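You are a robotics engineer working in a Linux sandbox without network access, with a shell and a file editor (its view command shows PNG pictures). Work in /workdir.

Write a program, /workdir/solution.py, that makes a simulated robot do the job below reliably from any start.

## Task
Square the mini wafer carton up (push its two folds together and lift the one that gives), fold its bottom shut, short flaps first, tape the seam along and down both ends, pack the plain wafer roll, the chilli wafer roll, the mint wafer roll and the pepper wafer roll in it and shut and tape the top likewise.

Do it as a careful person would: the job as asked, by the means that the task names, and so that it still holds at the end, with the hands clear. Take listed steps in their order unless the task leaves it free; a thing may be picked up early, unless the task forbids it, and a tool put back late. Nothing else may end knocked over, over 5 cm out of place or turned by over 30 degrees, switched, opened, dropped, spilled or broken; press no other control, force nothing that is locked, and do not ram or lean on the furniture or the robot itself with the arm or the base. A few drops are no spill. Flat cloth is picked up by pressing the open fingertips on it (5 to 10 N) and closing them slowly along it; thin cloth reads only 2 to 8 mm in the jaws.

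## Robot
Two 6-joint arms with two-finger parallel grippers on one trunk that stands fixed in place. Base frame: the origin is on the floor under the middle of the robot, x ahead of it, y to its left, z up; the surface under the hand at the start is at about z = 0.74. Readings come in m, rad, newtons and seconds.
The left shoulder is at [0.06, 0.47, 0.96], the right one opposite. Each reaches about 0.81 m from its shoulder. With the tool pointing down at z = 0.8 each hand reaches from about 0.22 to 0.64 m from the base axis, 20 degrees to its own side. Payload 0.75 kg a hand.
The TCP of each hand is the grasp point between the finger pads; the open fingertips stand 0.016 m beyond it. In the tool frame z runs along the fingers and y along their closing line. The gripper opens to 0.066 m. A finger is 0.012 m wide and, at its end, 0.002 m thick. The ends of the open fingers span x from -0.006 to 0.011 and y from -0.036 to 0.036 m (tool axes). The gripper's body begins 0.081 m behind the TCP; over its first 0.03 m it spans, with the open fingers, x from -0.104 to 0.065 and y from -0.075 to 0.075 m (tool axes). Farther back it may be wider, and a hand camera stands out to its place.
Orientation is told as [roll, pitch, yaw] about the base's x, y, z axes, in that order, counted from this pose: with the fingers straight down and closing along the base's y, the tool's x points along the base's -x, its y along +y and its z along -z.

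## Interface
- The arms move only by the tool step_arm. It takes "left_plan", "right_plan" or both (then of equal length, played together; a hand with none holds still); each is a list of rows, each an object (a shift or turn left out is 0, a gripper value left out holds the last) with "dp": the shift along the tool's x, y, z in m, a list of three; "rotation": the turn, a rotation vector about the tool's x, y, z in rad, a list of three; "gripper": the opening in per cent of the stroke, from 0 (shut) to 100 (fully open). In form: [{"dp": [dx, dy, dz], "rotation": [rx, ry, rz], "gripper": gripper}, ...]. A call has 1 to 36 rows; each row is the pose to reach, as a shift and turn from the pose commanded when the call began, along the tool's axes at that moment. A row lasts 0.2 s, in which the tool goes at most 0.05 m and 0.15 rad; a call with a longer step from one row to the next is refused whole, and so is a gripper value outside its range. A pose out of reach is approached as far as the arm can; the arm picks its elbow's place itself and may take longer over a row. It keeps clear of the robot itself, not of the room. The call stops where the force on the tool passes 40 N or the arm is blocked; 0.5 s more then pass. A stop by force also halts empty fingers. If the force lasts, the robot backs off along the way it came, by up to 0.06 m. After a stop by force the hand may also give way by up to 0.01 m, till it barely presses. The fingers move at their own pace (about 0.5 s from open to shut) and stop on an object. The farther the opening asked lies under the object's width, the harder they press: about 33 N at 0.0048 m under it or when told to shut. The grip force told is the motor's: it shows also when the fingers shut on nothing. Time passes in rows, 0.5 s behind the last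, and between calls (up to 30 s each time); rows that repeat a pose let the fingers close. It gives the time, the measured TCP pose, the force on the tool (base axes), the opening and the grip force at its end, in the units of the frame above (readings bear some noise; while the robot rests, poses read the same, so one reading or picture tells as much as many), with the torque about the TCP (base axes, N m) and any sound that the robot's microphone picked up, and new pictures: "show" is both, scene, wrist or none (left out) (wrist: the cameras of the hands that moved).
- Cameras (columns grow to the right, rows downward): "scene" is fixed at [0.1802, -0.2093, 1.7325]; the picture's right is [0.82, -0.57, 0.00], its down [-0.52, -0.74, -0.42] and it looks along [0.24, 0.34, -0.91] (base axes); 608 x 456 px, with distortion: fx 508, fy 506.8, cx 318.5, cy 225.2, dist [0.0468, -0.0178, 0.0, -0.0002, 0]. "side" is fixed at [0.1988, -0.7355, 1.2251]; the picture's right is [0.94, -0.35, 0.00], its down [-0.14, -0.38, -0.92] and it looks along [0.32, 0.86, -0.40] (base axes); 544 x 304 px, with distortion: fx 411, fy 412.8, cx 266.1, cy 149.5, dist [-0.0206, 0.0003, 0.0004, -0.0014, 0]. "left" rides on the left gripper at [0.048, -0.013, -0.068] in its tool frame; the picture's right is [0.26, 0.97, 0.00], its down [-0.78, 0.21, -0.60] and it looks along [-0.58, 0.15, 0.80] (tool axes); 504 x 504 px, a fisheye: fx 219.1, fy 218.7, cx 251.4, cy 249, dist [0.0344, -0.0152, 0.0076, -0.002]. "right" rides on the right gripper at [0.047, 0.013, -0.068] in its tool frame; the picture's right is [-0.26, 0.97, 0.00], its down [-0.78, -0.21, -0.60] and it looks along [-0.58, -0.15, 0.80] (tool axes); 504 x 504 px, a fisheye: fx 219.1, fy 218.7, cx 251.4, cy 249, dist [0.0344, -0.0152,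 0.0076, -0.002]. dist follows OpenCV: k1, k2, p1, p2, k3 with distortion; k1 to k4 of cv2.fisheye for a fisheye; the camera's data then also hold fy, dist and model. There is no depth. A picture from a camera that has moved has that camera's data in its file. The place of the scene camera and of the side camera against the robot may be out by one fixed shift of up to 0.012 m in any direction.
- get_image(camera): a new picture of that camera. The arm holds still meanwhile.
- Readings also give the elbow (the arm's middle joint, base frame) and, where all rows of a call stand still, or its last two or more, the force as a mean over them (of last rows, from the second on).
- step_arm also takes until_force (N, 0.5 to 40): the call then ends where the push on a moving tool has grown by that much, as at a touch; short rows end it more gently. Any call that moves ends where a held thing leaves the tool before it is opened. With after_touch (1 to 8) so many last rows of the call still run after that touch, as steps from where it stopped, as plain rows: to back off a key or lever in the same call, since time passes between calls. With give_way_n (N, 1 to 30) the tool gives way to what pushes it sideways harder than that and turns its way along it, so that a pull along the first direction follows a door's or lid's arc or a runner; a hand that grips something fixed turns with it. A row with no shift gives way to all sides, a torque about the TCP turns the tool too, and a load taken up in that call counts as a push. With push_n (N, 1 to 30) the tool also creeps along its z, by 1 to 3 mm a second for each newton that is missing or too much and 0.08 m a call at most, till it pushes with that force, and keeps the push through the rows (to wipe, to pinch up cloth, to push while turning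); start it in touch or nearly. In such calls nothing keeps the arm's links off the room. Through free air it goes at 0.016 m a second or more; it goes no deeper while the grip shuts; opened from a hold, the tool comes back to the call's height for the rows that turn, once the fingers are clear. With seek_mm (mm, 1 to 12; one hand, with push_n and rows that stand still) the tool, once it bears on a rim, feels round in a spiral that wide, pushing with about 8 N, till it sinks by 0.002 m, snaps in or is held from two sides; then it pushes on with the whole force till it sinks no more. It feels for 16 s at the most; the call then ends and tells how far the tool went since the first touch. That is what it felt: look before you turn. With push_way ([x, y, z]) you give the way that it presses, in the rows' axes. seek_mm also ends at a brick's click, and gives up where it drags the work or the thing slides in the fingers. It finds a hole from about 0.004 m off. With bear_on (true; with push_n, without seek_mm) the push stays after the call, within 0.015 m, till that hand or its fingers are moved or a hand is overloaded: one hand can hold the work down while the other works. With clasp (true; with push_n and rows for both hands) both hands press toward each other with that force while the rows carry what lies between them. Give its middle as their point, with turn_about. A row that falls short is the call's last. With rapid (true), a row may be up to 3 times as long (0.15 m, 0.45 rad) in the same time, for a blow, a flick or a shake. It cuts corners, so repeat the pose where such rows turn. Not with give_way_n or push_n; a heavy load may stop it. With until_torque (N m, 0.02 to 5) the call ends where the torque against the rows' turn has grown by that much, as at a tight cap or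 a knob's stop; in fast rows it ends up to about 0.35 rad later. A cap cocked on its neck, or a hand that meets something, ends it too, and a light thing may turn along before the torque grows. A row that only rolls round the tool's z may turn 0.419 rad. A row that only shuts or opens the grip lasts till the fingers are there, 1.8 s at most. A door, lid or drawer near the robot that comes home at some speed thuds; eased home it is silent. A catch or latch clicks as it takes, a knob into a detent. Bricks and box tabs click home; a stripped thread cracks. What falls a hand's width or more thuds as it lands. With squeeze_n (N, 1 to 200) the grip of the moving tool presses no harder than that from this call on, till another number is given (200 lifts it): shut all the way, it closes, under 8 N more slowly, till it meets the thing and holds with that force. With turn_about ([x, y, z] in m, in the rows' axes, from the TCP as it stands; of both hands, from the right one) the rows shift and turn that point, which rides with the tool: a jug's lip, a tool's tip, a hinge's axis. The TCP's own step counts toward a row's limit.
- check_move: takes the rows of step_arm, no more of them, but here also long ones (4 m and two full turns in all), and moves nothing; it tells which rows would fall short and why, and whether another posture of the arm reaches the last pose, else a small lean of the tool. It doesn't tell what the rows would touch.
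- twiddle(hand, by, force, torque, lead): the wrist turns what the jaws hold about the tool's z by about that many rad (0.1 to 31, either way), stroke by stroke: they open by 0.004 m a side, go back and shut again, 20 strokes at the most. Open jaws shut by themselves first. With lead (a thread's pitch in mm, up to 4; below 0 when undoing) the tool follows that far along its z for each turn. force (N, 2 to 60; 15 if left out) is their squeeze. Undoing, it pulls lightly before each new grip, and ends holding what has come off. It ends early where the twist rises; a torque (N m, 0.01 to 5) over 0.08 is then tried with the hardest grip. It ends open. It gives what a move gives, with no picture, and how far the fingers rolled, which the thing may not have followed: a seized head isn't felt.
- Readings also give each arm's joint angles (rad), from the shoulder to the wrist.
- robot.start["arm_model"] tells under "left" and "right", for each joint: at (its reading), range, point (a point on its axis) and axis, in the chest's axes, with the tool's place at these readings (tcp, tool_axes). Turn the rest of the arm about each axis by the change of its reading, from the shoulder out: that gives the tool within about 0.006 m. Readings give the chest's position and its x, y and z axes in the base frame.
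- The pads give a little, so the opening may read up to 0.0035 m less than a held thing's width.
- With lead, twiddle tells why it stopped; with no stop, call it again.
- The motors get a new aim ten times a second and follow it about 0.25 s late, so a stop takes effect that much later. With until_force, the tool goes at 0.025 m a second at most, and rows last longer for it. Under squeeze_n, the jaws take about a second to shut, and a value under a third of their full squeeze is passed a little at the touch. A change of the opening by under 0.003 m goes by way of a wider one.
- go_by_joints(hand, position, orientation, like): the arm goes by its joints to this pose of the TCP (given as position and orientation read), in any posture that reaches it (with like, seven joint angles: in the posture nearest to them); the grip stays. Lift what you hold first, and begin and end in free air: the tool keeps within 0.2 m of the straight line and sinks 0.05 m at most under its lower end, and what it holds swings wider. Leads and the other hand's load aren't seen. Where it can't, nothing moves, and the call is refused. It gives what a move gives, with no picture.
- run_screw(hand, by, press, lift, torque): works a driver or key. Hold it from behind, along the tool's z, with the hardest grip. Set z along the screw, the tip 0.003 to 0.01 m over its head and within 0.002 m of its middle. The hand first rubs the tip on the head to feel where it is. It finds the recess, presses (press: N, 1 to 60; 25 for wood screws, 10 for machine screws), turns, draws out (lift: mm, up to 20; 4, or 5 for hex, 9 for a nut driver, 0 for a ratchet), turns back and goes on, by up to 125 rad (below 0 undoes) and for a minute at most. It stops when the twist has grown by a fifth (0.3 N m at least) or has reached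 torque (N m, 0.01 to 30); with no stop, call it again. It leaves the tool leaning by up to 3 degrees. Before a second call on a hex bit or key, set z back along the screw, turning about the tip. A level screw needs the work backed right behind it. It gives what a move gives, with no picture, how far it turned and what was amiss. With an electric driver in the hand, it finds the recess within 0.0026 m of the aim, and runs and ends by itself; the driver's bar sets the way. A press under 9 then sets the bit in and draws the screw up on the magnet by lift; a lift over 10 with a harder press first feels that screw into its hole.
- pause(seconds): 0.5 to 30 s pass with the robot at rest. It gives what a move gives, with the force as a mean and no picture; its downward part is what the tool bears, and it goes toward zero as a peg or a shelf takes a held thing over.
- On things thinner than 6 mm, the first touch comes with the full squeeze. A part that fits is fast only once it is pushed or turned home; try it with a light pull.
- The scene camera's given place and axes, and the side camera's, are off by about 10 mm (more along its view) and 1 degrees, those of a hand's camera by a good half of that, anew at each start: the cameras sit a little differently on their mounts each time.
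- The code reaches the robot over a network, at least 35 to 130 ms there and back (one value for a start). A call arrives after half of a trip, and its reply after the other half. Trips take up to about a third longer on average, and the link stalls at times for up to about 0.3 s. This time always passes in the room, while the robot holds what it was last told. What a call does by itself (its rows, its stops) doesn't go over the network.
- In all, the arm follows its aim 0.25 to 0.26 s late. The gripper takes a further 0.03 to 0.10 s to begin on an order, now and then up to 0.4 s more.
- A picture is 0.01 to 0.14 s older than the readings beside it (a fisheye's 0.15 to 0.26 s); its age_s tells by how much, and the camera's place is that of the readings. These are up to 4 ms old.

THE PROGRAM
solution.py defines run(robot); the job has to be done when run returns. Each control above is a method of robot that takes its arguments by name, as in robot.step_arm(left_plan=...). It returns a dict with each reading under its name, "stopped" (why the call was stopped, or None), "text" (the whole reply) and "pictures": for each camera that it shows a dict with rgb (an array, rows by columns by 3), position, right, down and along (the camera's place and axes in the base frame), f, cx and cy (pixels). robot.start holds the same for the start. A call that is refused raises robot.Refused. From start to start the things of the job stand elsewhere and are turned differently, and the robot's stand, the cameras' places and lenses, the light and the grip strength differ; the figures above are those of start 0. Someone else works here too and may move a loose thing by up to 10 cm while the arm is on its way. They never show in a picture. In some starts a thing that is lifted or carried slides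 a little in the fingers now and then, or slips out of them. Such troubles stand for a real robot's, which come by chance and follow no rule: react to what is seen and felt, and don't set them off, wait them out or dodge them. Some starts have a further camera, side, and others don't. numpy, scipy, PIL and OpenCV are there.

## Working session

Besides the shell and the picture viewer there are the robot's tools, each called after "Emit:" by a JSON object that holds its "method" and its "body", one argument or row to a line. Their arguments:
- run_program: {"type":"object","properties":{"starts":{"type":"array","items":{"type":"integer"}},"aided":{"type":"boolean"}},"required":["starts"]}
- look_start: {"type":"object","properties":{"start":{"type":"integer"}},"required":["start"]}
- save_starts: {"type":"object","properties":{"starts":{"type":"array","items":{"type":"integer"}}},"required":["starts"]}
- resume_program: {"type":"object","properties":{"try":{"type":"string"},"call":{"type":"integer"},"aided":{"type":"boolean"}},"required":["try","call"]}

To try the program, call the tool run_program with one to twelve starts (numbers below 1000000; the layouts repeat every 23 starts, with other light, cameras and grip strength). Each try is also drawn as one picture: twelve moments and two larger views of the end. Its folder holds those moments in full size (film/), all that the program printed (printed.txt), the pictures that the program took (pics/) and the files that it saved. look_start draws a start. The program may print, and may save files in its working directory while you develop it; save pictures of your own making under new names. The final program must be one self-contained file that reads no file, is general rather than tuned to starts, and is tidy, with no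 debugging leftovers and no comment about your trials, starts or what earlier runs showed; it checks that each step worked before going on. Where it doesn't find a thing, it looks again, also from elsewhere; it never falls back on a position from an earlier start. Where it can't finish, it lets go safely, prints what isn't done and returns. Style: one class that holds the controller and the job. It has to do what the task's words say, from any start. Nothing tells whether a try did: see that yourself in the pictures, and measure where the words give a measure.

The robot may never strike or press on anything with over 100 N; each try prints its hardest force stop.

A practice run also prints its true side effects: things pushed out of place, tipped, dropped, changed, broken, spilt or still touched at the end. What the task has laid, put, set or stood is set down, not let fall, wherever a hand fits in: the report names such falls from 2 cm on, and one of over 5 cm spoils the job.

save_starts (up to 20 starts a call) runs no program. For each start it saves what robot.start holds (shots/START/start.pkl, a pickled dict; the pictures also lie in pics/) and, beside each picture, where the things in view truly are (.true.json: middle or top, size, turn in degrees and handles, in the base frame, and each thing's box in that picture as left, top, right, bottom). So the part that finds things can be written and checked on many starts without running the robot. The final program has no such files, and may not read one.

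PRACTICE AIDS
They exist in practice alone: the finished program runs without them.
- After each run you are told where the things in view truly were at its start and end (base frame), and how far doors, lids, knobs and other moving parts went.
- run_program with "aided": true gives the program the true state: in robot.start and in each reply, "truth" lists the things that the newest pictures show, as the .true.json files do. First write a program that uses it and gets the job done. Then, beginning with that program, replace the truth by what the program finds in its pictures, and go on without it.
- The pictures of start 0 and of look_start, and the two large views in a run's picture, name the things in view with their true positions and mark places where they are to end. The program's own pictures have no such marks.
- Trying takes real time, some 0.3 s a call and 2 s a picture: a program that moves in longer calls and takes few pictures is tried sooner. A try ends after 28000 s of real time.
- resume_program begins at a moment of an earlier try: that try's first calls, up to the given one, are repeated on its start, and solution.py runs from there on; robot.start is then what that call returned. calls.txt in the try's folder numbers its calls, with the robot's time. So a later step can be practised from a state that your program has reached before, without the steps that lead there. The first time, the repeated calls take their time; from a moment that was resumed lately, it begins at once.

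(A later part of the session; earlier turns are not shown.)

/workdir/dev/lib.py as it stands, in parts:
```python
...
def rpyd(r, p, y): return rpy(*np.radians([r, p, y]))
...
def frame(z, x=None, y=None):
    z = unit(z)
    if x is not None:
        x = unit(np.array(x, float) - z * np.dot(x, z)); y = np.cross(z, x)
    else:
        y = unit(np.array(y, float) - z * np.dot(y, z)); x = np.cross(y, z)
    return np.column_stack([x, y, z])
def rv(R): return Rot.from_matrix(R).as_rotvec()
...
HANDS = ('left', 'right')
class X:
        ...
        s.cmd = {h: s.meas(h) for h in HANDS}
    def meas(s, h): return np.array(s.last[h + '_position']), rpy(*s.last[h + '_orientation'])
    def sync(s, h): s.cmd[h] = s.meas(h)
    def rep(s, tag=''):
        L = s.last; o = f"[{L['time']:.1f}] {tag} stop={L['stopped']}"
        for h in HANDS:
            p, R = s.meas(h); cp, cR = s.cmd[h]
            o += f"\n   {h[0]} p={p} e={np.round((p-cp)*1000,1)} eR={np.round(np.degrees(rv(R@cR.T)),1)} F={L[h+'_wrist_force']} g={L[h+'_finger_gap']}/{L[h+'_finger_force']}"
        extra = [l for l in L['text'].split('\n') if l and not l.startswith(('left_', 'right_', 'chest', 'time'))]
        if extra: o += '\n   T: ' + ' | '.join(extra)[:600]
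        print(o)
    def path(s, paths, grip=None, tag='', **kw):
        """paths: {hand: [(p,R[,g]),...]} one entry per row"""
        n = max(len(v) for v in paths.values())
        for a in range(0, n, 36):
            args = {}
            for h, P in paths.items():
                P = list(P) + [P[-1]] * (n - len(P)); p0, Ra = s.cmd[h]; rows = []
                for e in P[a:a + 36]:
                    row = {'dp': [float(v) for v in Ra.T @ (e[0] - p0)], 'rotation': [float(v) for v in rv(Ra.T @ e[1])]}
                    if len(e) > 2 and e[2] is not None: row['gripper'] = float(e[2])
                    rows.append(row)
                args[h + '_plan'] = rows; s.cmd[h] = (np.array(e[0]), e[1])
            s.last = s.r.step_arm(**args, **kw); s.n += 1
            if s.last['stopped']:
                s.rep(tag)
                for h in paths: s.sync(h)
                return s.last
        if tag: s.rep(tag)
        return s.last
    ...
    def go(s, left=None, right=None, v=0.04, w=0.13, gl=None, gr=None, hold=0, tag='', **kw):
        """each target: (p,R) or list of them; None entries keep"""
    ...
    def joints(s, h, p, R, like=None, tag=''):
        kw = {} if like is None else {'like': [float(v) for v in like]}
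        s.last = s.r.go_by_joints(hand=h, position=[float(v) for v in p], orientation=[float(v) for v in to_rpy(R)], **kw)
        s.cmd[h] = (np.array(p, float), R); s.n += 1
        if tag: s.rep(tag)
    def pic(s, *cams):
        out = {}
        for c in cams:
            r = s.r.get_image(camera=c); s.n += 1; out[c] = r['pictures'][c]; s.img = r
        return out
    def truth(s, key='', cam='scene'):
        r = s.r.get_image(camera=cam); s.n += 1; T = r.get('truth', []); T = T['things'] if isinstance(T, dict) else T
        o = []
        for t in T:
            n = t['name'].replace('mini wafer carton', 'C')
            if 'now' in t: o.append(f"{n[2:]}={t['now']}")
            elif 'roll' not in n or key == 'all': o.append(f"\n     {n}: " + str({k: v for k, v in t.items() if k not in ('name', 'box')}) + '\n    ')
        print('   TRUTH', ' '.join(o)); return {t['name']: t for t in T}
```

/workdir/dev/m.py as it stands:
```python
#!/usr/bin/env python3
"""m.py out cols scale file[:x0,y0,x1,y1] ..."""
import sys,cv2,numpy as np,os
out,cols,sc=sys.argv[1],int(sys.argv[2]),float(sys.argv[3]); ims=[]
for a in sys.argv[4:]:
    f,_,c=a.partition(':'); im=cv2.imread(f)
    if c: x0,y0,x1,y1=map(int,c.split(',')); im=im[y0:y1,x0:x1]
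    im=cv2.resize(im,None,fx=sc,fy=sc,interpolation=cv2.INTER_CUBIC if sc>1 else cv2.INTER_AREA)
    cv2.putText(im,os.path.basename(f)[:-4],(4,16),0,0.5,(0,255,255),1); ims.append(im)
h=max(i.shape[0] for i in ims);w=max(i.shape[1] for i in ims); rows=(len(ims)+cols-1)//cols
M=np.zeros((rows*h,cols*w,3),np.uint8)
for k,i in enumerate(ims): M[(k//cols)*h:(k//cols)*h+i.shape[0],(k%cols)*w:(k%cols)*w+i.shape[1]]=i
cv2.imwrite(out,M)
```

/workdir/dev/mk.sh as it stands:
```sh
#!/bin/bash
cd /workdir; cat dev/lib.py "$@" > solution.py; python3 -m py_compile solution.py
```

View /workdir/tmp/a.png

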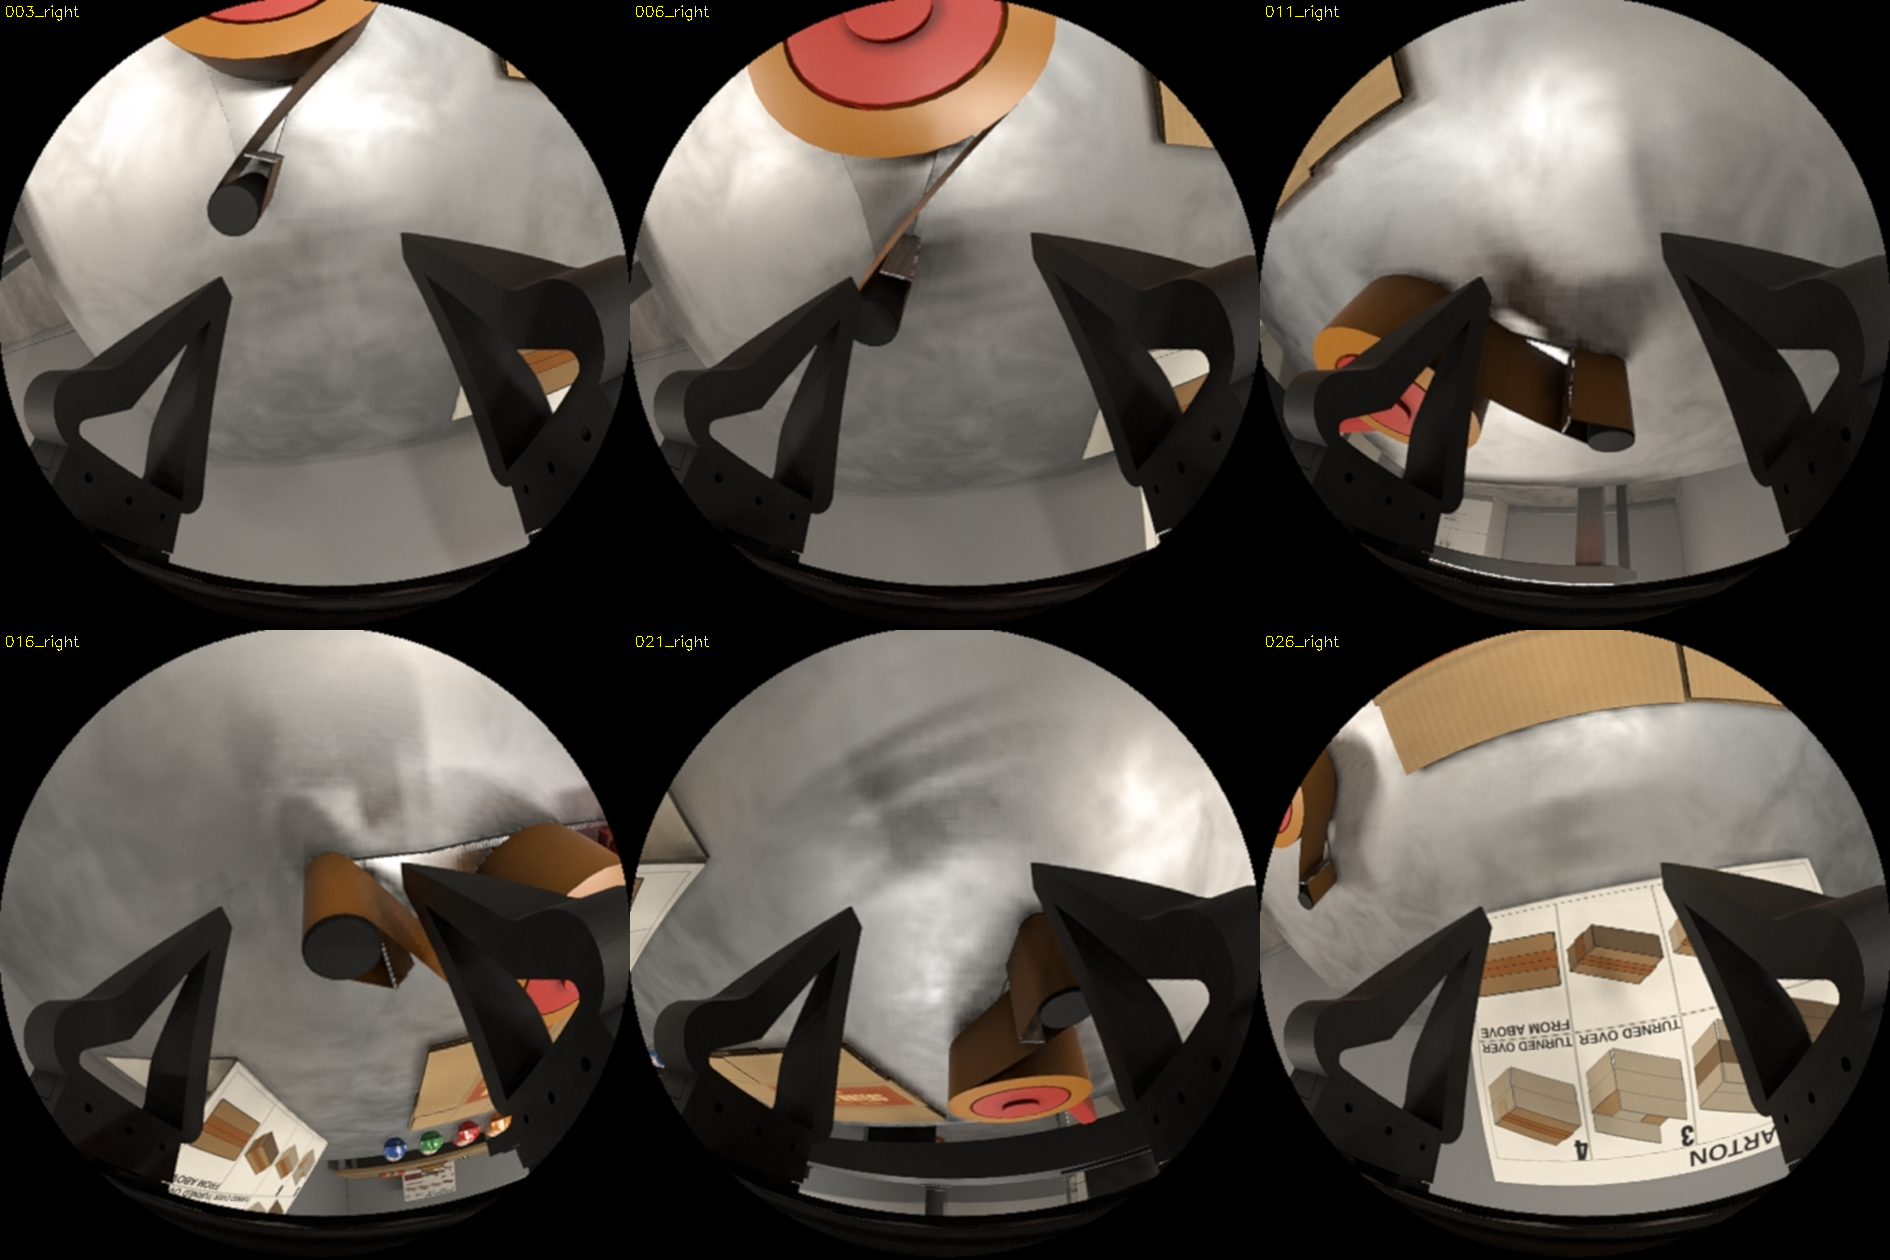

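```bash
cd /workdir; cat > dev/cam.py <<'E'
import json,cv2,numpy as np
def load(f):
    c=json.load(open(f[:-4]+'.json')); c['rgb']=cv2.imread(f)[:,:,::-1].copy(); return c
def proj(c,P):
    P=np.asarray(P,float); d=P-np.array(c['position']); X=d@np.array(c['right']);Y=d@np.array(c['down']);Z=d@np.array(c['along']); k=c['dist']
    if c['model']=='fisheye':
        r=np.hypot(X,Y)+1e-12; t=np.arctan2(r,Z); t2=t*t; td=t*(1+t2*(k[0]+t2*(k[1]+t2*(k[2]+t2*k[3])))); td=np.where(t>1.5,9,td); x=X/r*td;y=Y/r*td
    else:
        x=X/Z;y=Y/Z;r2=x*x+y*y; g=1+r2*(k[0]+r2*(k[1]+r2*k[4])); x,y=x*g+2*k[2]*x*y+k[3]*(r2+2*x*x),y*g+k[2]*(r2+2*y*y)+2*k[3]*x*y
    return np.stack([c['f']*x+c['cx'],c['fy']*y+c['cy']],-1)
def ray(c,u,v):
    p=np.array([[[(u-c['cx'])/c['f'],(v-c['cy'])/c['fy']]]],float)
    if c['model']=='fisheye':
        x,y=p[0,0]; td=np.hypot(x,y)+1e-12; t=td;k=c['dist']
        for _ in range(20): t2=t*t; t=td/(1+t2*(k[0]+t2*(k[1]+t2*(k[2]+t2*k[3]))))
        d=np.array([x/td*np.sin(t),y/td*np.sin(t),np.cos(t)])
    else:
        q=cv2.undistortPoints(p,np.eye(3),np.array(c['dist'],float))[0,0]; d=np.array([q[0],q[1],1]); d/=np.linalg.norm(d)
    return np.column_stack([c['right'],c['down'],c['along']])@d
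def hit(c,u,v,z):
    d=ray(c,u,v); o=np.array(c['position']); return o+d*(z-o[2])/d[2]
def rect(c,o,eu,ev,w,h,res):
    U,V=np.meshgrid(np.arange(w),np.arange(h)); P=np.array(o)+U[...,None]*res*np.array(eu)+V[...,None]*res*np.array(ev)
    uv=proj(c,P).astype(np.float32); return cv2.remap(c['rgb'],uv[...,0],uv[...,1],cv2.INTER_CUBIC)
def top(c,x0,x1,y0,y1,z,res,grid=0.02):
    im=rect(c,[x1,y1,z],[0,-1,0],[-1,0,0],int((y1-y0)/res),int((x1-x0)/res),res)[:,:,::-1].copy()
    if grid:
        for x in np.arange(np.ceil(x0/grid)*grid,x1,grid):
            r=int((x1-x)/res); im[r,::4]=(255,255,0); cv2.putText(im,f'{x:.2f}',(2,r-2),0,0.35,(0,255,255),1)
        for y in np.arange(np.ceil(y0/grid)*grid,y1,grid):
            r=min(im.shape[1]-1,int((y1-y)/res)); im[::4,r]=(255,255,0); cv2.putText(im,f'{y:.2f}',(r+1,10),0,0.35,(0,255,255),1)
    return im
E
python3 -c "
import sys; sys.path.insert(0,'dev')
from cam import *
a=top(load('runs/004_start15/pics/003_right.png'),0.44,0.58,-0.42,-0.30,0.795,0.0003,0.01)
b=top(load('runs/004_start15/pics/006_right.png'),0.44,0.58,-0.42,-0.30,0.795,0.0003,0.01)
c=top(load('runs/003_start7/pics/002_right.png'),0.21,0.57,-0.48,-0.28,0.785,0.00045)
d=top(load('runs/003_start7/pics/005_right.png'),0.21,0.57,-0.48,-0.28,0.795,0.00045)
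H=max(c.shape[0],a.shape[0]*2); M=np.zeros((H,a.shape[1]+2*c.shape[1],3),np.uint8)
M[:a.shape[0],:a.shape[1]]=a; M[a.shape[0]:2*a.shape[0],:a.shape[1]]=b; M[:c.shape[0],a.shape[1]:]=np.hstack([c,d])
cv2.imwrite('tmp/a.png',M)
c=load('runs/004_start15/pics/026_right.png')
im=rect(c,[0.744,0.2,1.02],[0,-1,0],[-0.36,0,-0.93],1000,700,0.0005); cv2.imwrite('tmp/b.png',im[:,:,::-1])
"; dev/m.py tmp/b.png 2 3 runs/004_start15/pics/000_scene.png:270,0,520,120 shots/17/pics/000_scene.png:300,0,560,130 shots/3/pics/000_scene.png:270,0,590,170 shots/2/pics/000_scene.png:230,0,470,150
```

```text
Traceback (most recent call last):
  File "<string>", line 4, in <module>
    a=top(load('runs/004_start15/pics/003_right.png'),0.44,0.58,-0.42,-0.30,0.795,0.0003,0.01)
  File "/workdir/dev/cam.py", line 29, in top
    r=int((x1-x)/res); im[r,::4]=(255,255,0); cv2.putText(im,f'{x:.2f}',(2,r-2),0,0.35,(0,255,255),1)
                       ~~^^^^^^^
IndexError: index 466 is out of bounds for axis 0 with size 466
```

View /workdir/tmp/a.png

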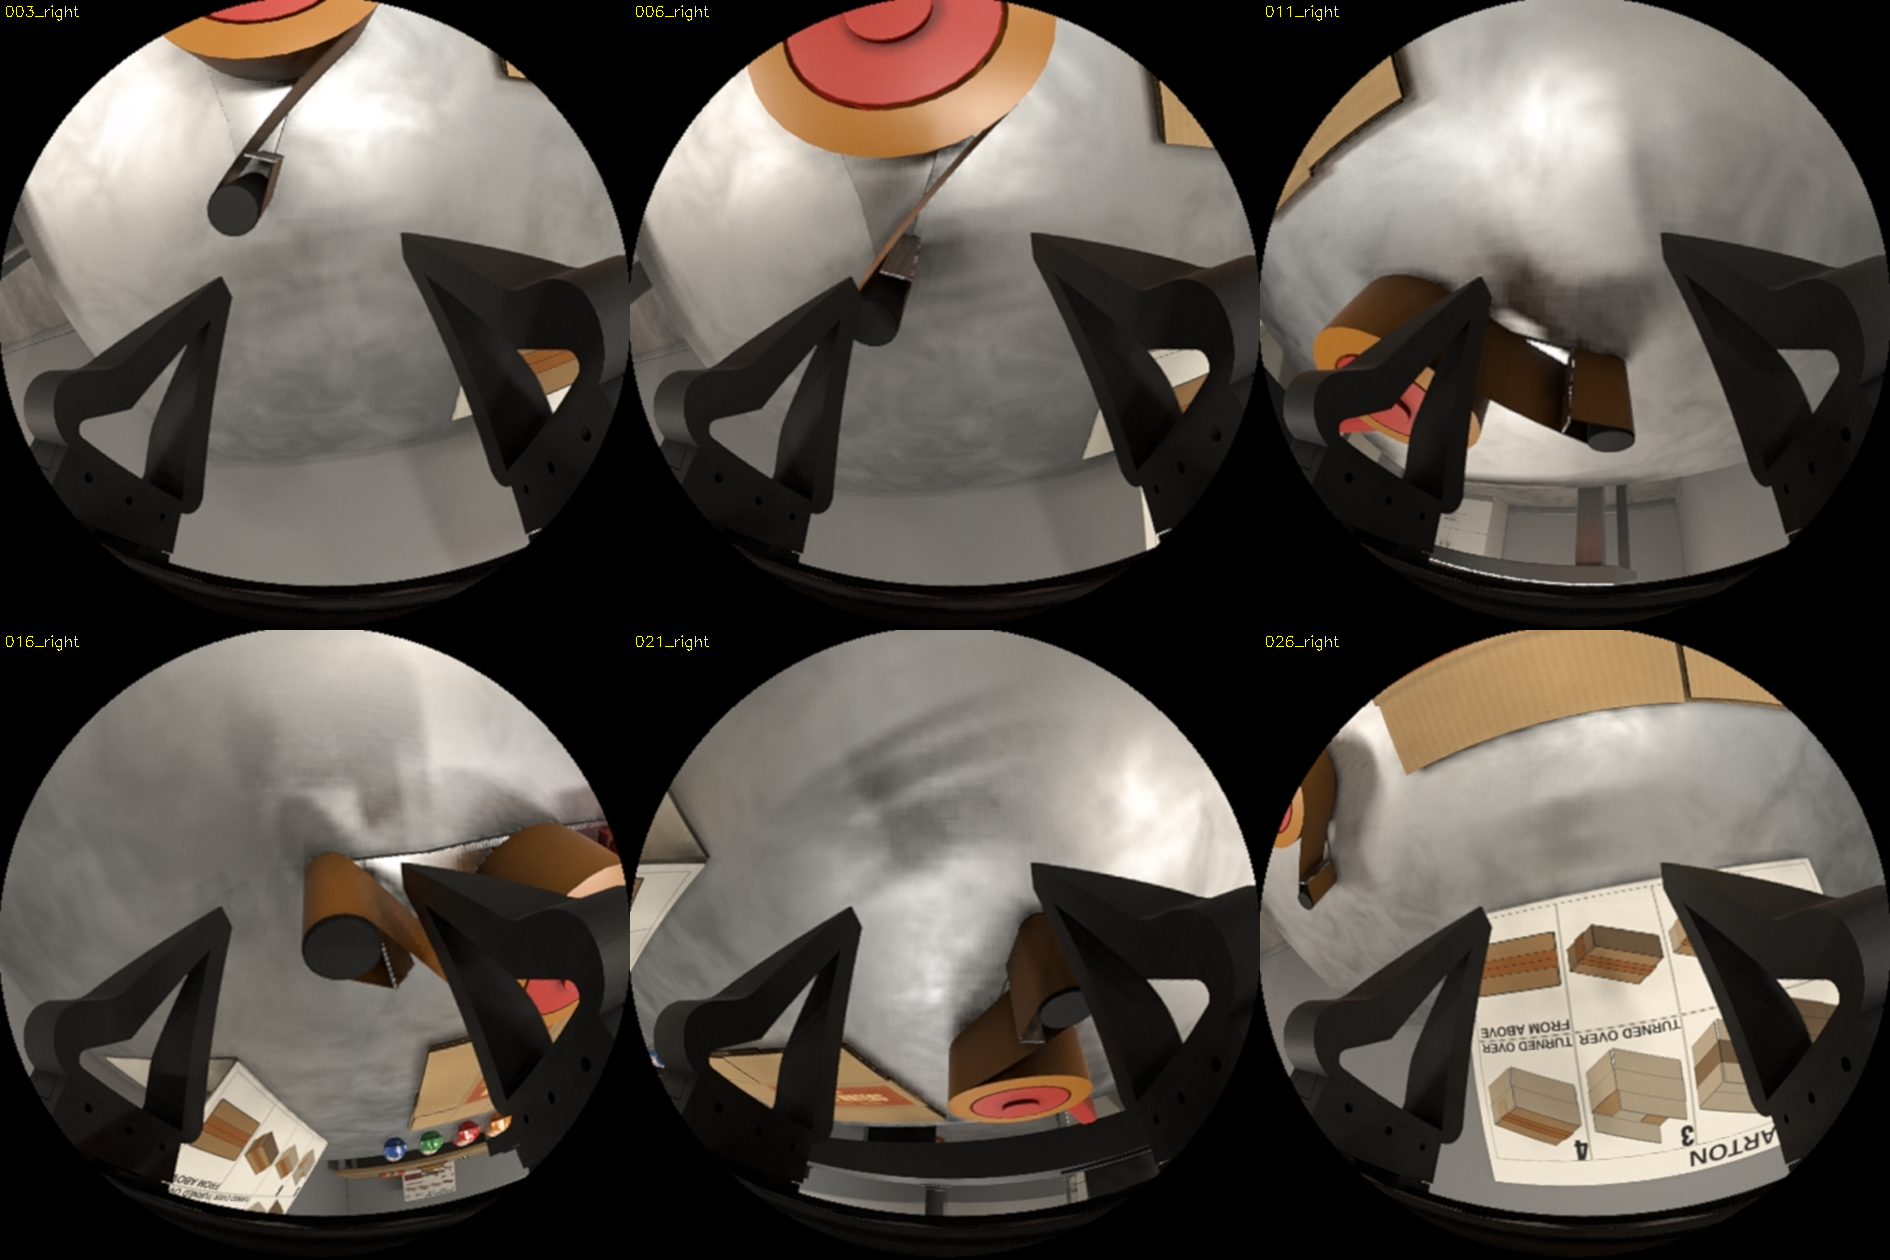

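View /workdir/tmp/b.png

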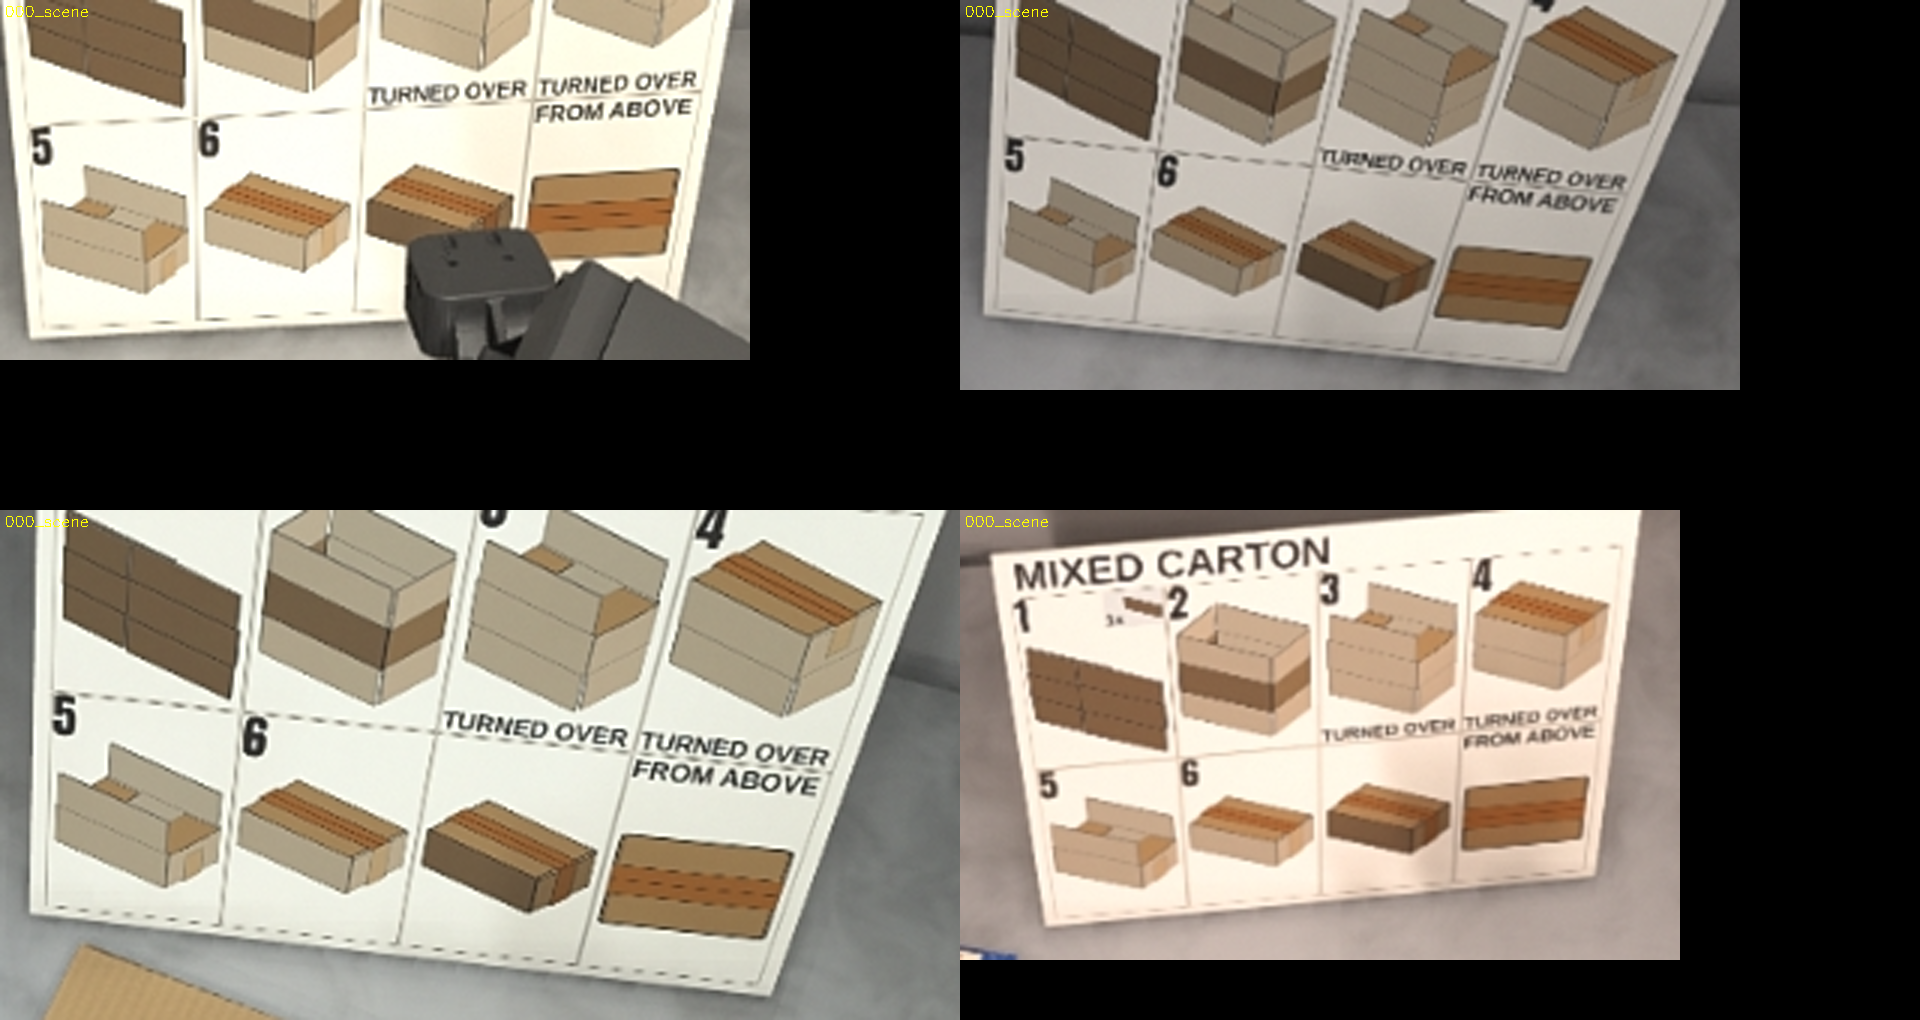

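```bash
cd /workdir; sed -i 's/r=int((x1-x)\/res);/r=min(im.shape[0]-1,int((x1-x)\/res));/' dev/cam.py
python3 -c "
import sys; sys.path.insert(0,'dev')
from cam import *
a=top(load('runs/004_start15/pics/003_right.png'),0.44,0.58,-0.42,-0.30,0.795,0.0003,0.01)
b=top(load('runs/004_start15/pics/006_right.png'),0.44,0.58,-0.42,-0.30,0.795,0.0003,0.01)
c=top(load('runs/003_start7/pics/002_right.png'),0.21,0.57,-0.48,-0.28,0.785,0.00045)
d=top(load('runs/003_start7/pics/005_right.png'),0.21,0.57,-0.48,-0.28,0.795,0.00045)
H=max(c.shape[0],a.shape[0]*2); M=np.zeros((H,a.shape[1]+2*c.shape[1],3),np.uint8)
M[:a.shape[0],:a.shape[1]]=a; M[a.shape[0]:2*a.shape[0],:a.shape[1]]=b; M[:c.shape[0],a.shape[1]:]=np.hstack([c,d])
cv2.imwrite('tmp/a.png',M)
" && echo ok
```

```text
ok
```

View /workdir/tmp/a.png

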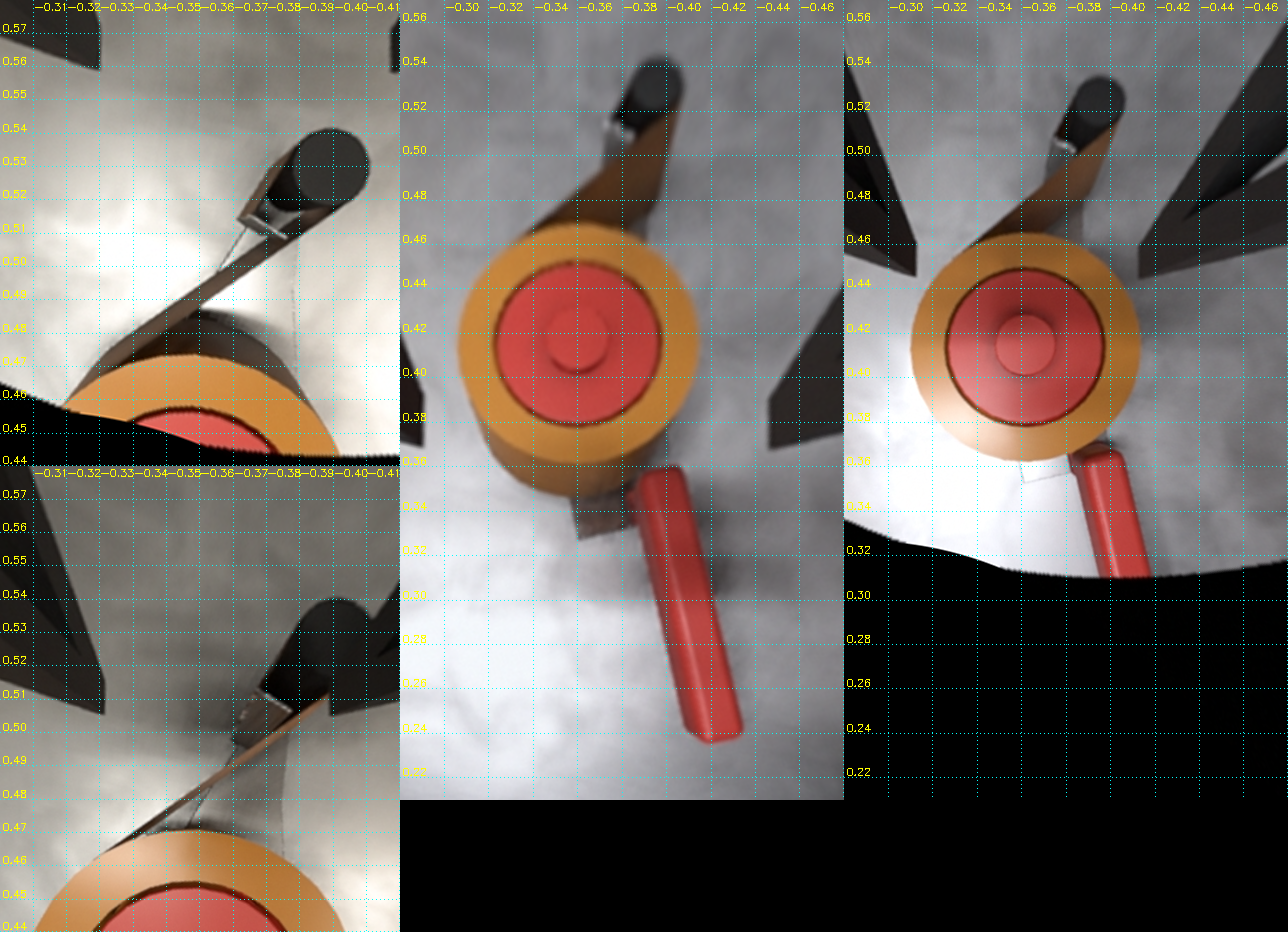

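```bash
cd /workdir; python3 - <<'E'
import re
s=open('dev/lib.py').read()
a=s.index("    def truth(s")
s=s[:a]+'''    def truth(s, tag='', cams=('scene', 'side'), show=('C',)):
        T = {}
        for c in cams:
            r = s.r.get_image(camera=c); s.n += 1
            L = r.get('truth', []); L = L['things'] if isinstance(L, dict) else L
            for t in L: T[t['name'].replace('mini wafer carton', 'C')] = t
        s.T = T
        a = lambda n: f"{T[n]['now']:.0f}" if n in T else '?'
        o = f"#{s.n} {tag} walls r/b/l " + '/'.join(a(f'C {w} wall') for w in ('right', 'back', 'left'))
        for e in ('bottom', 'top'): o += f" {e} f/b/l/r " + '/'.join(a(f'C {w} {e} flap') for w in ('front', 'back', 'left', 'right'))
        for n in show:
            if n in T: t = T[n]; o += f" | {n} {t.get('centre', t.get('top'))} yaw {t.get('yaw')} tilt {t.get('tilt')}"
        print(o)
        with open('truth.jsonl', 'a') as f: f.write(json.dumps({'n': s.n, 'tag': tag, 'T': T}) + '\\n')
        return T
'''
s=s.replace('''        L = s.last; o = f"[{L['time']:.1f}] {tag} stop={L['stopped']}"
        for h in HANDS:''','''        L = s.last; o = f"#{s.n} [{L['time']:.1f}] {tag}" + (f" stop={L['stopped']}" if L['stopped'] else '')
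        for h in hands or s.moved:''').replace("def rep(s, tag=''):","def rep(s, tag='', hands=None):")
s=s.replace('''o += f"\\n   {h[0]} p={p} e={np.round((p-cp)*1000,1)} eR={np.round(np.degrees(rv(R@cR.T)),1)} F={L[h+'_wrist_force']} g={L[h+'_finger_gap']}/{L[h+'_finger_force']}"''',
'''f = lambda v, k: ','.join(f'{a:.{k}f}' for a in v)
            o += f" |{h[0]} {f(p,3)} e={f((p-cp)*1000,0)} eR={f(np.degrees(rv(R@cR.T)),1)} F={f(L.get(h+'_mean force', L[h+'_wrist_force']),1)} g={L[h+'_finger_gap']*1000:.1f}/{L[h+'_finger_force']:.0f}"''')
s=s.replace("('left_', 'right_', 'chest', 'time')","('left_', 'right_', 'chest', 'time', 'left joints', 'right joints')")
s=s.replace("s.n = 0\n","s.n = 0; s.moved = HANDS\n").replace("        n = max(len(v) for v in paths.values())\n","        n = max(len(v) for v in paths.values()); s.moved = list(paths)\n").replace("s.cmd[h] = (np.array(p, float), R); s.n += 1","s.cmd[h] = (np.array(p, float), R); s.n += 1; s.moved = [h]")
open('dev/lib.py','w').write(s)
E
cat > dev/e1.py <<'E'
def tipto(tip, R): return (np.array(tip,float) - R[:,2]*0.016, R)
def run(robot):
    x = X(robot)
    # gripper portraits
    x.go(right=([0.36,0.0,0.95], frame([0,1,0],x=[0,0,-1])), left=([0.33,0.3,1.1],rpyd(0,0,0)), hold=2)
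    x.go(left=([0.36,-0.0,1.10],rpyd(-20,0,0)), hold=2,tag='p'); x.pic('left','scene')
    x.go(left=([0.36,0.1,1.15],rpyd(-20,0,0)), hold=2)
    x.go(right=([0.36,0.0,0.95], frame([0,1,0],x=[1,0,0])), hold=2,tag='p'); x.pic('left','scene')
    RL = frame([0,-0.5,-0.866], x=[0,1,0]); RR = frame([0,0.26,-0.966], x=[0,-1,0])
    x.go(left=([0.365,0.25,0.95],RL), right=([0.365,-0.2,0.95],RR))
    x.go(left=tipto([0.365,0.172,0.78],RL), right=tipto([0.365,-0.255,0.78],RR), hold=2, tag='above')
    x.go(left=tipto([0.365,0.172,0.738],RL), right=tipto([0.365,-0.255,0.738],RR), v=0.01, hold=2, tag='down')
    x.pic('left','right')
    x.go(left=tipto([0.365,0.155,0.738],RL), right=tipto([0.365,-0.23,0.738],RR), v=0.005, hold=2, tag='in')
    x.truth(cams=('side',))
    for a in (10,25,45,70,90):
        r=0.147; A=np.radians(a)
        x.go(right=tipto([0.365,-0.088-r*np.cos(A)+0.008,0.74+r*np.sin(A)*0.85],RR), v=0.01, hold=2, tag=f'arc{a}')
        x.truth(cams=('side',))
    x.go(right=tipto([0.365,-0.2,0.88],RR), v=0.01, hold=2, tag='back')
    x.truth()
E
dev/mk.sh dev/e1.py
```

```text
(no output)
```

Emit:
{"method": "run_program", "body": {
  "starts": [15],
  "aided": true
}}

```text
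start 15: the program ran to its end; ended at 39 s after 28 calls; force stops 1, the hardest at 40 N; side effects: none; picture: runs/005_start15/film.png
truly, at the start (base frame, m): mini wafer carton middle [0.365, 0.032, 0.742], turned -90.0 degrees; plain wafer roll middle [0.25, 0.27, 0.765], turned -88.0 degrees; mini wafer carton inside top [0.33, 0.032, 0.816], turned -90.0 degrees; chilli wafer roll middle [0.336, 0.262, 0.765], turned -93.0 degrees; mint wafer roll middle [0.422, 0.27, 0.765], turned -89.0 degrees; pepper wafer roll middle [0.508, 0.262, 0.765], turned -92.0 degrees; mini wafer carton front bottom flap middle [0.287, 0.032, 0.742], turned to 0.0 degrees (shut 90.0, open 0.0); mini wafer carton back bottom flap middle [0.287, -0.112, 0.751], turned to 0.0 degrees (shut 90.0, open 0.0); mini wafer carton left bottom flap middle [0.291, 0.08, 0.748], turned to 0.0 degrees (shut 90.0, open 0.0); mini wafer carton back wall middle [0.365, -0.112, 0.751], turned to 178.0 degrees (shut 90.0, open 0.0); mini wafer carton left wall middle [0.365, 0.08, 0.748], turned to 2.0 degrees (shut 90.0, open 0.0); mini wafer carton front top flap middle [0.443, 0.032, 0.742], turned to 0.0 degrees (shut 90.0, open 0.0); mini wafer carton back top flap middle [0.443, -0.112, 0.751], turned to 0.0 degrees (shut 90.0, open 0.0); mini wafer carton left top flap middle [0.439, 0.08, 0.748], turned to 0.0 degrees (shut 90.0, open 0.0)
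truly, at the end (base frame, m): mini wafer carton middle [0.365, 0.032, 0.742], turned -90.0 degrees; plain wafer roll middle [0.25, 0.27, 0.765], turned -88.0 degrees; mini wafer carton inside top [0.33, 0.032, 0.816], turned -90.0 degrees; chilli wafer roll middle [0.336, 0.262, 0.765], turned -93.0 degrees; mint wafer roll middle [0.422, 0.27, 0.765], turned -89.0 degrees; pepper wafer roll middle [0.508, 0.262, 0.765], turned -92.0 degrees; mini wafer carton left wall middle [0.365, 0.08, 0.748], turned to 2.0 degrees (shut 90.0, open 0.0); mini wafer carton left bottom flap middle [0.291, 0.08, 0.748], turned to 0.0 degrees (shut 90.0, open 0.0); mini wafer carton left top flap middle [0.439, 0.08, 0.748], turned to 0.0 degrees (shut 90.0, open 0.0); mini wafer carton right wall middle [0.365, -0.16, 0.744], turned to 2.0 degrees (shut 90.0, open 0.0); mini wafer carton front bottom flap middle [0.287, 0.032, 0.742], turned to 0.0 degrees (shut 90.0, open 0.0); mini wafer carton front top flap middle [0.443, 0.032, 0.742], turned to 0.0 degrees (shut 90.0, open 0.0); mini wafer carton back wall middle [0.365, -0.112, 0.751], turned to 178.0 degrees (shut 90.0, open 0.0); mini wafer carton right bottom flap middle [0.291, -0.16, 0.744], turned to -0.0 degrees (shut 90.0, open 0.0); mini wafer carton right top flap middle [0.439, -0.16, 0.744], turned to -0.0 degrees (shut 90.0, open 0.0); mini wafer carton back bottom flap middle [0.287, -0.112, 0.751], turned to 0.0 degrees (shut 90.0, open 0.0)
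truly, parts that move: mini wafer carton front bottom flap turns from 90 (shut) to 0 (open) degrees: 0 at the start, 0 to 0 on the way, 0 at the end; mini wafer carton back bottom flap turns from 90 (shut) to 0 (open) degrees: 0 at the start, 0 to 0 on the way, 0 at the end; mini wafer carton left bottom flap turns from 90 (shut) to 0 (open) degrees: 0 at the start, 0 to 0 on the way, 0 at the end; mini wafer carton back wall turns from 90 (shut) to 0 (open) degrees: 178 at the start, 178 to 178 on the way, 178 at the end; mini wafer carton left wall turns from 90 (shut) to 0 (open) degrees: 2 at the start, 2 to 2 on the way, 2 at the end; mini wafer carton front top flap turns from 90 (shut) to 0 (open) degrees: 0 at the start, 0 to 0 on the way, 0 at the end; mini wafer carton back top flap turns from 90 (shut) to 0 (open) degrees: 0 at the start, 0 to 0 on the way, 0 at the end; mini wafer carton left top flap turns from 90 (shut) to 0 (open) degrees: 0 at the start, 0 to 0 on the way, 0 at the end
(1 is at the shoulder); short by 0.001 m and 0.122 rad)
#10 [16.8] above |l 0.364,0.182,0.795 e=-1,2,1 eR=0.2,0.1,-0.1 F=-2.4,1.7,1.4 g=66.2/0 |r 0.226,-0.258,0.874 e=-139,1,78 eR=0.2,63.5,0.3 F=3.0,1.0,-2.4 g=65.9/0
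#11 [18.8] down |l 0.364,0.181,0.761 e=-1,1,9 eR=-0.3,-0.3,-0.5 F=-9.2,12.3,21.0 g=66.2/0 |r 0.190,-0.259,0.854 e=-176,0,100 eR=0.1,63.5,0.2 F=2.9,0.9,-2.4 g=65.9/0
#14 [20.8] in stop=stopped in row 6 (left hand): the force on the tool passed its limit at 40 N (the readings are from after the stop); the commanded pose is now the measured one |l 0.370,0.173,0.761 e=5,10,9 eR=-0.2,-0.4,0.0 F=-0.4,0.0,3.7 g=66.2/0 |r 0.189,-0.239,0.857 e=-176,-5,104 eR=0.2,62.9,0.4 F=1.7,0.6,1.4 g=65.9/0
   T: stops so far: 1, the hardest at 40 N | stopped in row 6 (left hand): the force on the tool passed its limit at 40 N (the readings are from after the stop); the commanded pose is now the measured one
#15  walls r/b/l ?/178/2 bottom f/b/l/r 0/0/0/? top f/b/l/r 0/0/0/? | C [0.365, 0.032, 0.742] yaw -90.0 tilt 0
#16 [25.9] arc10 |r 0.363,-0.231,0.776 e=-2,-2,-1 eR=0.1,0.8,-0.3 F=1.4,0.5,-0.4 g=65.9/0
   T: stops so far: 1, the hardest at 40 N
#17  walls r/b/l ?/178/2 bottom f/b/l/r 0/0/0/? top f/b/l/r 0/0/0/? | C [0.365, 0.032, 0.742] yaw -90.0 tilt 0
#18 [27.9] arc25 |r 0.357,-0.225,0.794 e=-8,-7,-14 eR=-1.0,2.0,-0.2 F=-0.3,-0.5,-2.6 g=65.9/0
   T: stops so far: 1, the hardest at 40 N
#19  walls r/b/l ?/178/2 bottom f/b/l/r 0/0/0/? top f/b/l/r 0/0/0/? | C [0.365, 0.032, 0.742] yaw -90.0 tilt 0
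#20 [30.1] arc45 |r 0.359,-0.195,0.829 e=-6,-7,-15 eR=-1.1,2.1,-0.1 F=-0.2,-0.5,-2.7 g=65.9/0
   T: stops so far: 1, the hardest at 40 N
#21  walls r/b/l ?/178/2 bottom f/b/l/r 0/0/0/? top f/b/l/r 0/0/0/? | C [0.365, 0.032, 0.742] yaw -90.0 tilt 0
#22 [32.6] arc70 |r 0.363,-0.140,0.873 e=-2,-5,-0 eR=-0.1,0.4,-0.1 F=-2.8,-2.6,0.1 g=65.9/0
   T: stops so far: 1, the hardest at 40 N
#23  walls r/b/l ?/178/2 bottom f/b/l/r 0/0/0/? top f/b/l/r 0/0/0/? | C [0.365, 0.032, 0.742] yaw -90.0 tilt 0
#24 [34.9] arc90 |r 0.364,-0.090,0.879 e=-1,-6,-1 eR=-0.1,0.4,-0.1 F=-3.0,-3.3,-0.1 g=65.9/0
   T: stops so far: 1, the hardest at 40 N
#25  walls r/b/l ?/178/2 bottom f/b/l/r 0/0/0/? top f/b/l/r 0/0/0/? | C [0.365, 0.032, 0.742] yaw -90.0 tilt 0
#26 [38.7] back |r 0.362,-0.207,0.885 e=-3,-3,-10 eR=-0.7,1.6,0.1 F=3.2,2.6,-0.7 g=65.9/0
   T: stops so far: 1, the hardest at 40 N
#28  walls r/b/l ?/178/2 bottom f/b/l/r 0/0/0/? top f/b/l/r 0/0/0/? | C [0.365, 0.032, 0.742] yaw -90.0 tilt 0
```

```bash
cd /workdir; R=runs/005_start15; head -c 1500 $R/printed.txt; ls $R/pics | grep png | head -12 | tr '\n' ' '; F=($(ls $R/pics/*_left.png)); G=($(ls $R/pics/*_scene.png));  dev/m.py tmp/a.png 3 1.0 ${F[1]} ${F[2]} ${F[3]} ${G[1]} ${G[2]} $(ls $R/pics/*_side.png | sed -n 2p)
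```

```text
#2 [7.3] p |l 0.361,0.001,1.099 e=1,1,-1 eR=0.9,-0.4,0.2 F=-3.6,4.8,-2.8 g=66.2/0
#6 [10.8] p |r 0.358,0.000,0.955 e=-2,0,5 eR=0.2,62.8,0.5 F=-2.5,-2.1,0.7 g=65.9/0
   T: right hand out of reach, approached as far as the arm can: row 5 (row 5: joint 6 at its end (1 is at the shoulder); short by 0.001 m and 0.122 rad)
#10 [16.8] above |l 0.364,0.182,0.795 e=-1,2,1 eR=0.2,0.1,-0.1 F=-2.4,1.7,1.4 g=66.2/0 |r 0.226,-0.258,0.874 e=-139,1,78 eR=0.2,63.5,0.3 F=3.0,1.0,-2.4 g=65.9/0
#11 [18.8] down |l 0.364,0.181,0.761 e=-1,1,9 eR=-0.3,-0.3,-0.5 F=-9.2,12.3,21.0 g=66.2/0 |r 0.190,-0.259,0.854 e=-176,0,100 eR=0.1,63.5,0.2 F=2.9,0.9,-2.4 g=65.9/0
#14 [20.8] in stop=stopped in row 6 (left hand): the force on the tool passed its limit at 40 N (the readings are from after the stop); the commanded pose is now the measured one |l 0.370,0.173,0.761 e=5,10,9 eR=-0.2,-0.4,0.0 F=-0.4,0.0,3.7 g=66.2/0 |r 0.189,-0.239,0.857 e=-176,-5,104 eR=0.2,62.9,0.4 F=1.7,0.6,1.4 g=65.9/0
   T: stops so far: 1, the hardest at 40 N | stopped in row 6 (left hand): the force on the tool passed its limit at 40 N (the readings are from after the stop); the commanded pose is now the measured one
#15  walls r/b/l ?/178/2 bottom f/b/l/r 0/0/0/? top f/b/l/r 0/0/0/? | C [0.365, 0.032, 0.742] yaw -90.0 tilt 0
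#16 [25.9] arc10 |r 0.363,-0.231,0.776 e=-2,-2,-1 eR=0.1,0.8,-0.3 F=1.4,0.5,-0.4 g=65.9/0
   T: stops so far: 1, the hardest at 40 N
#17  walls r/b/l ?/178/2 bottom f/b/l/r 0/0/0/? top f/b/l/r 0/0/0/? | C [0.365, 0000_left.png 000_right.png 000_scene.png 000_side.png 004_left.png 005_scene.png 008_left.png 009_scene.png 014_left.png 015_right.png 017_side.png 020_side.png 
```

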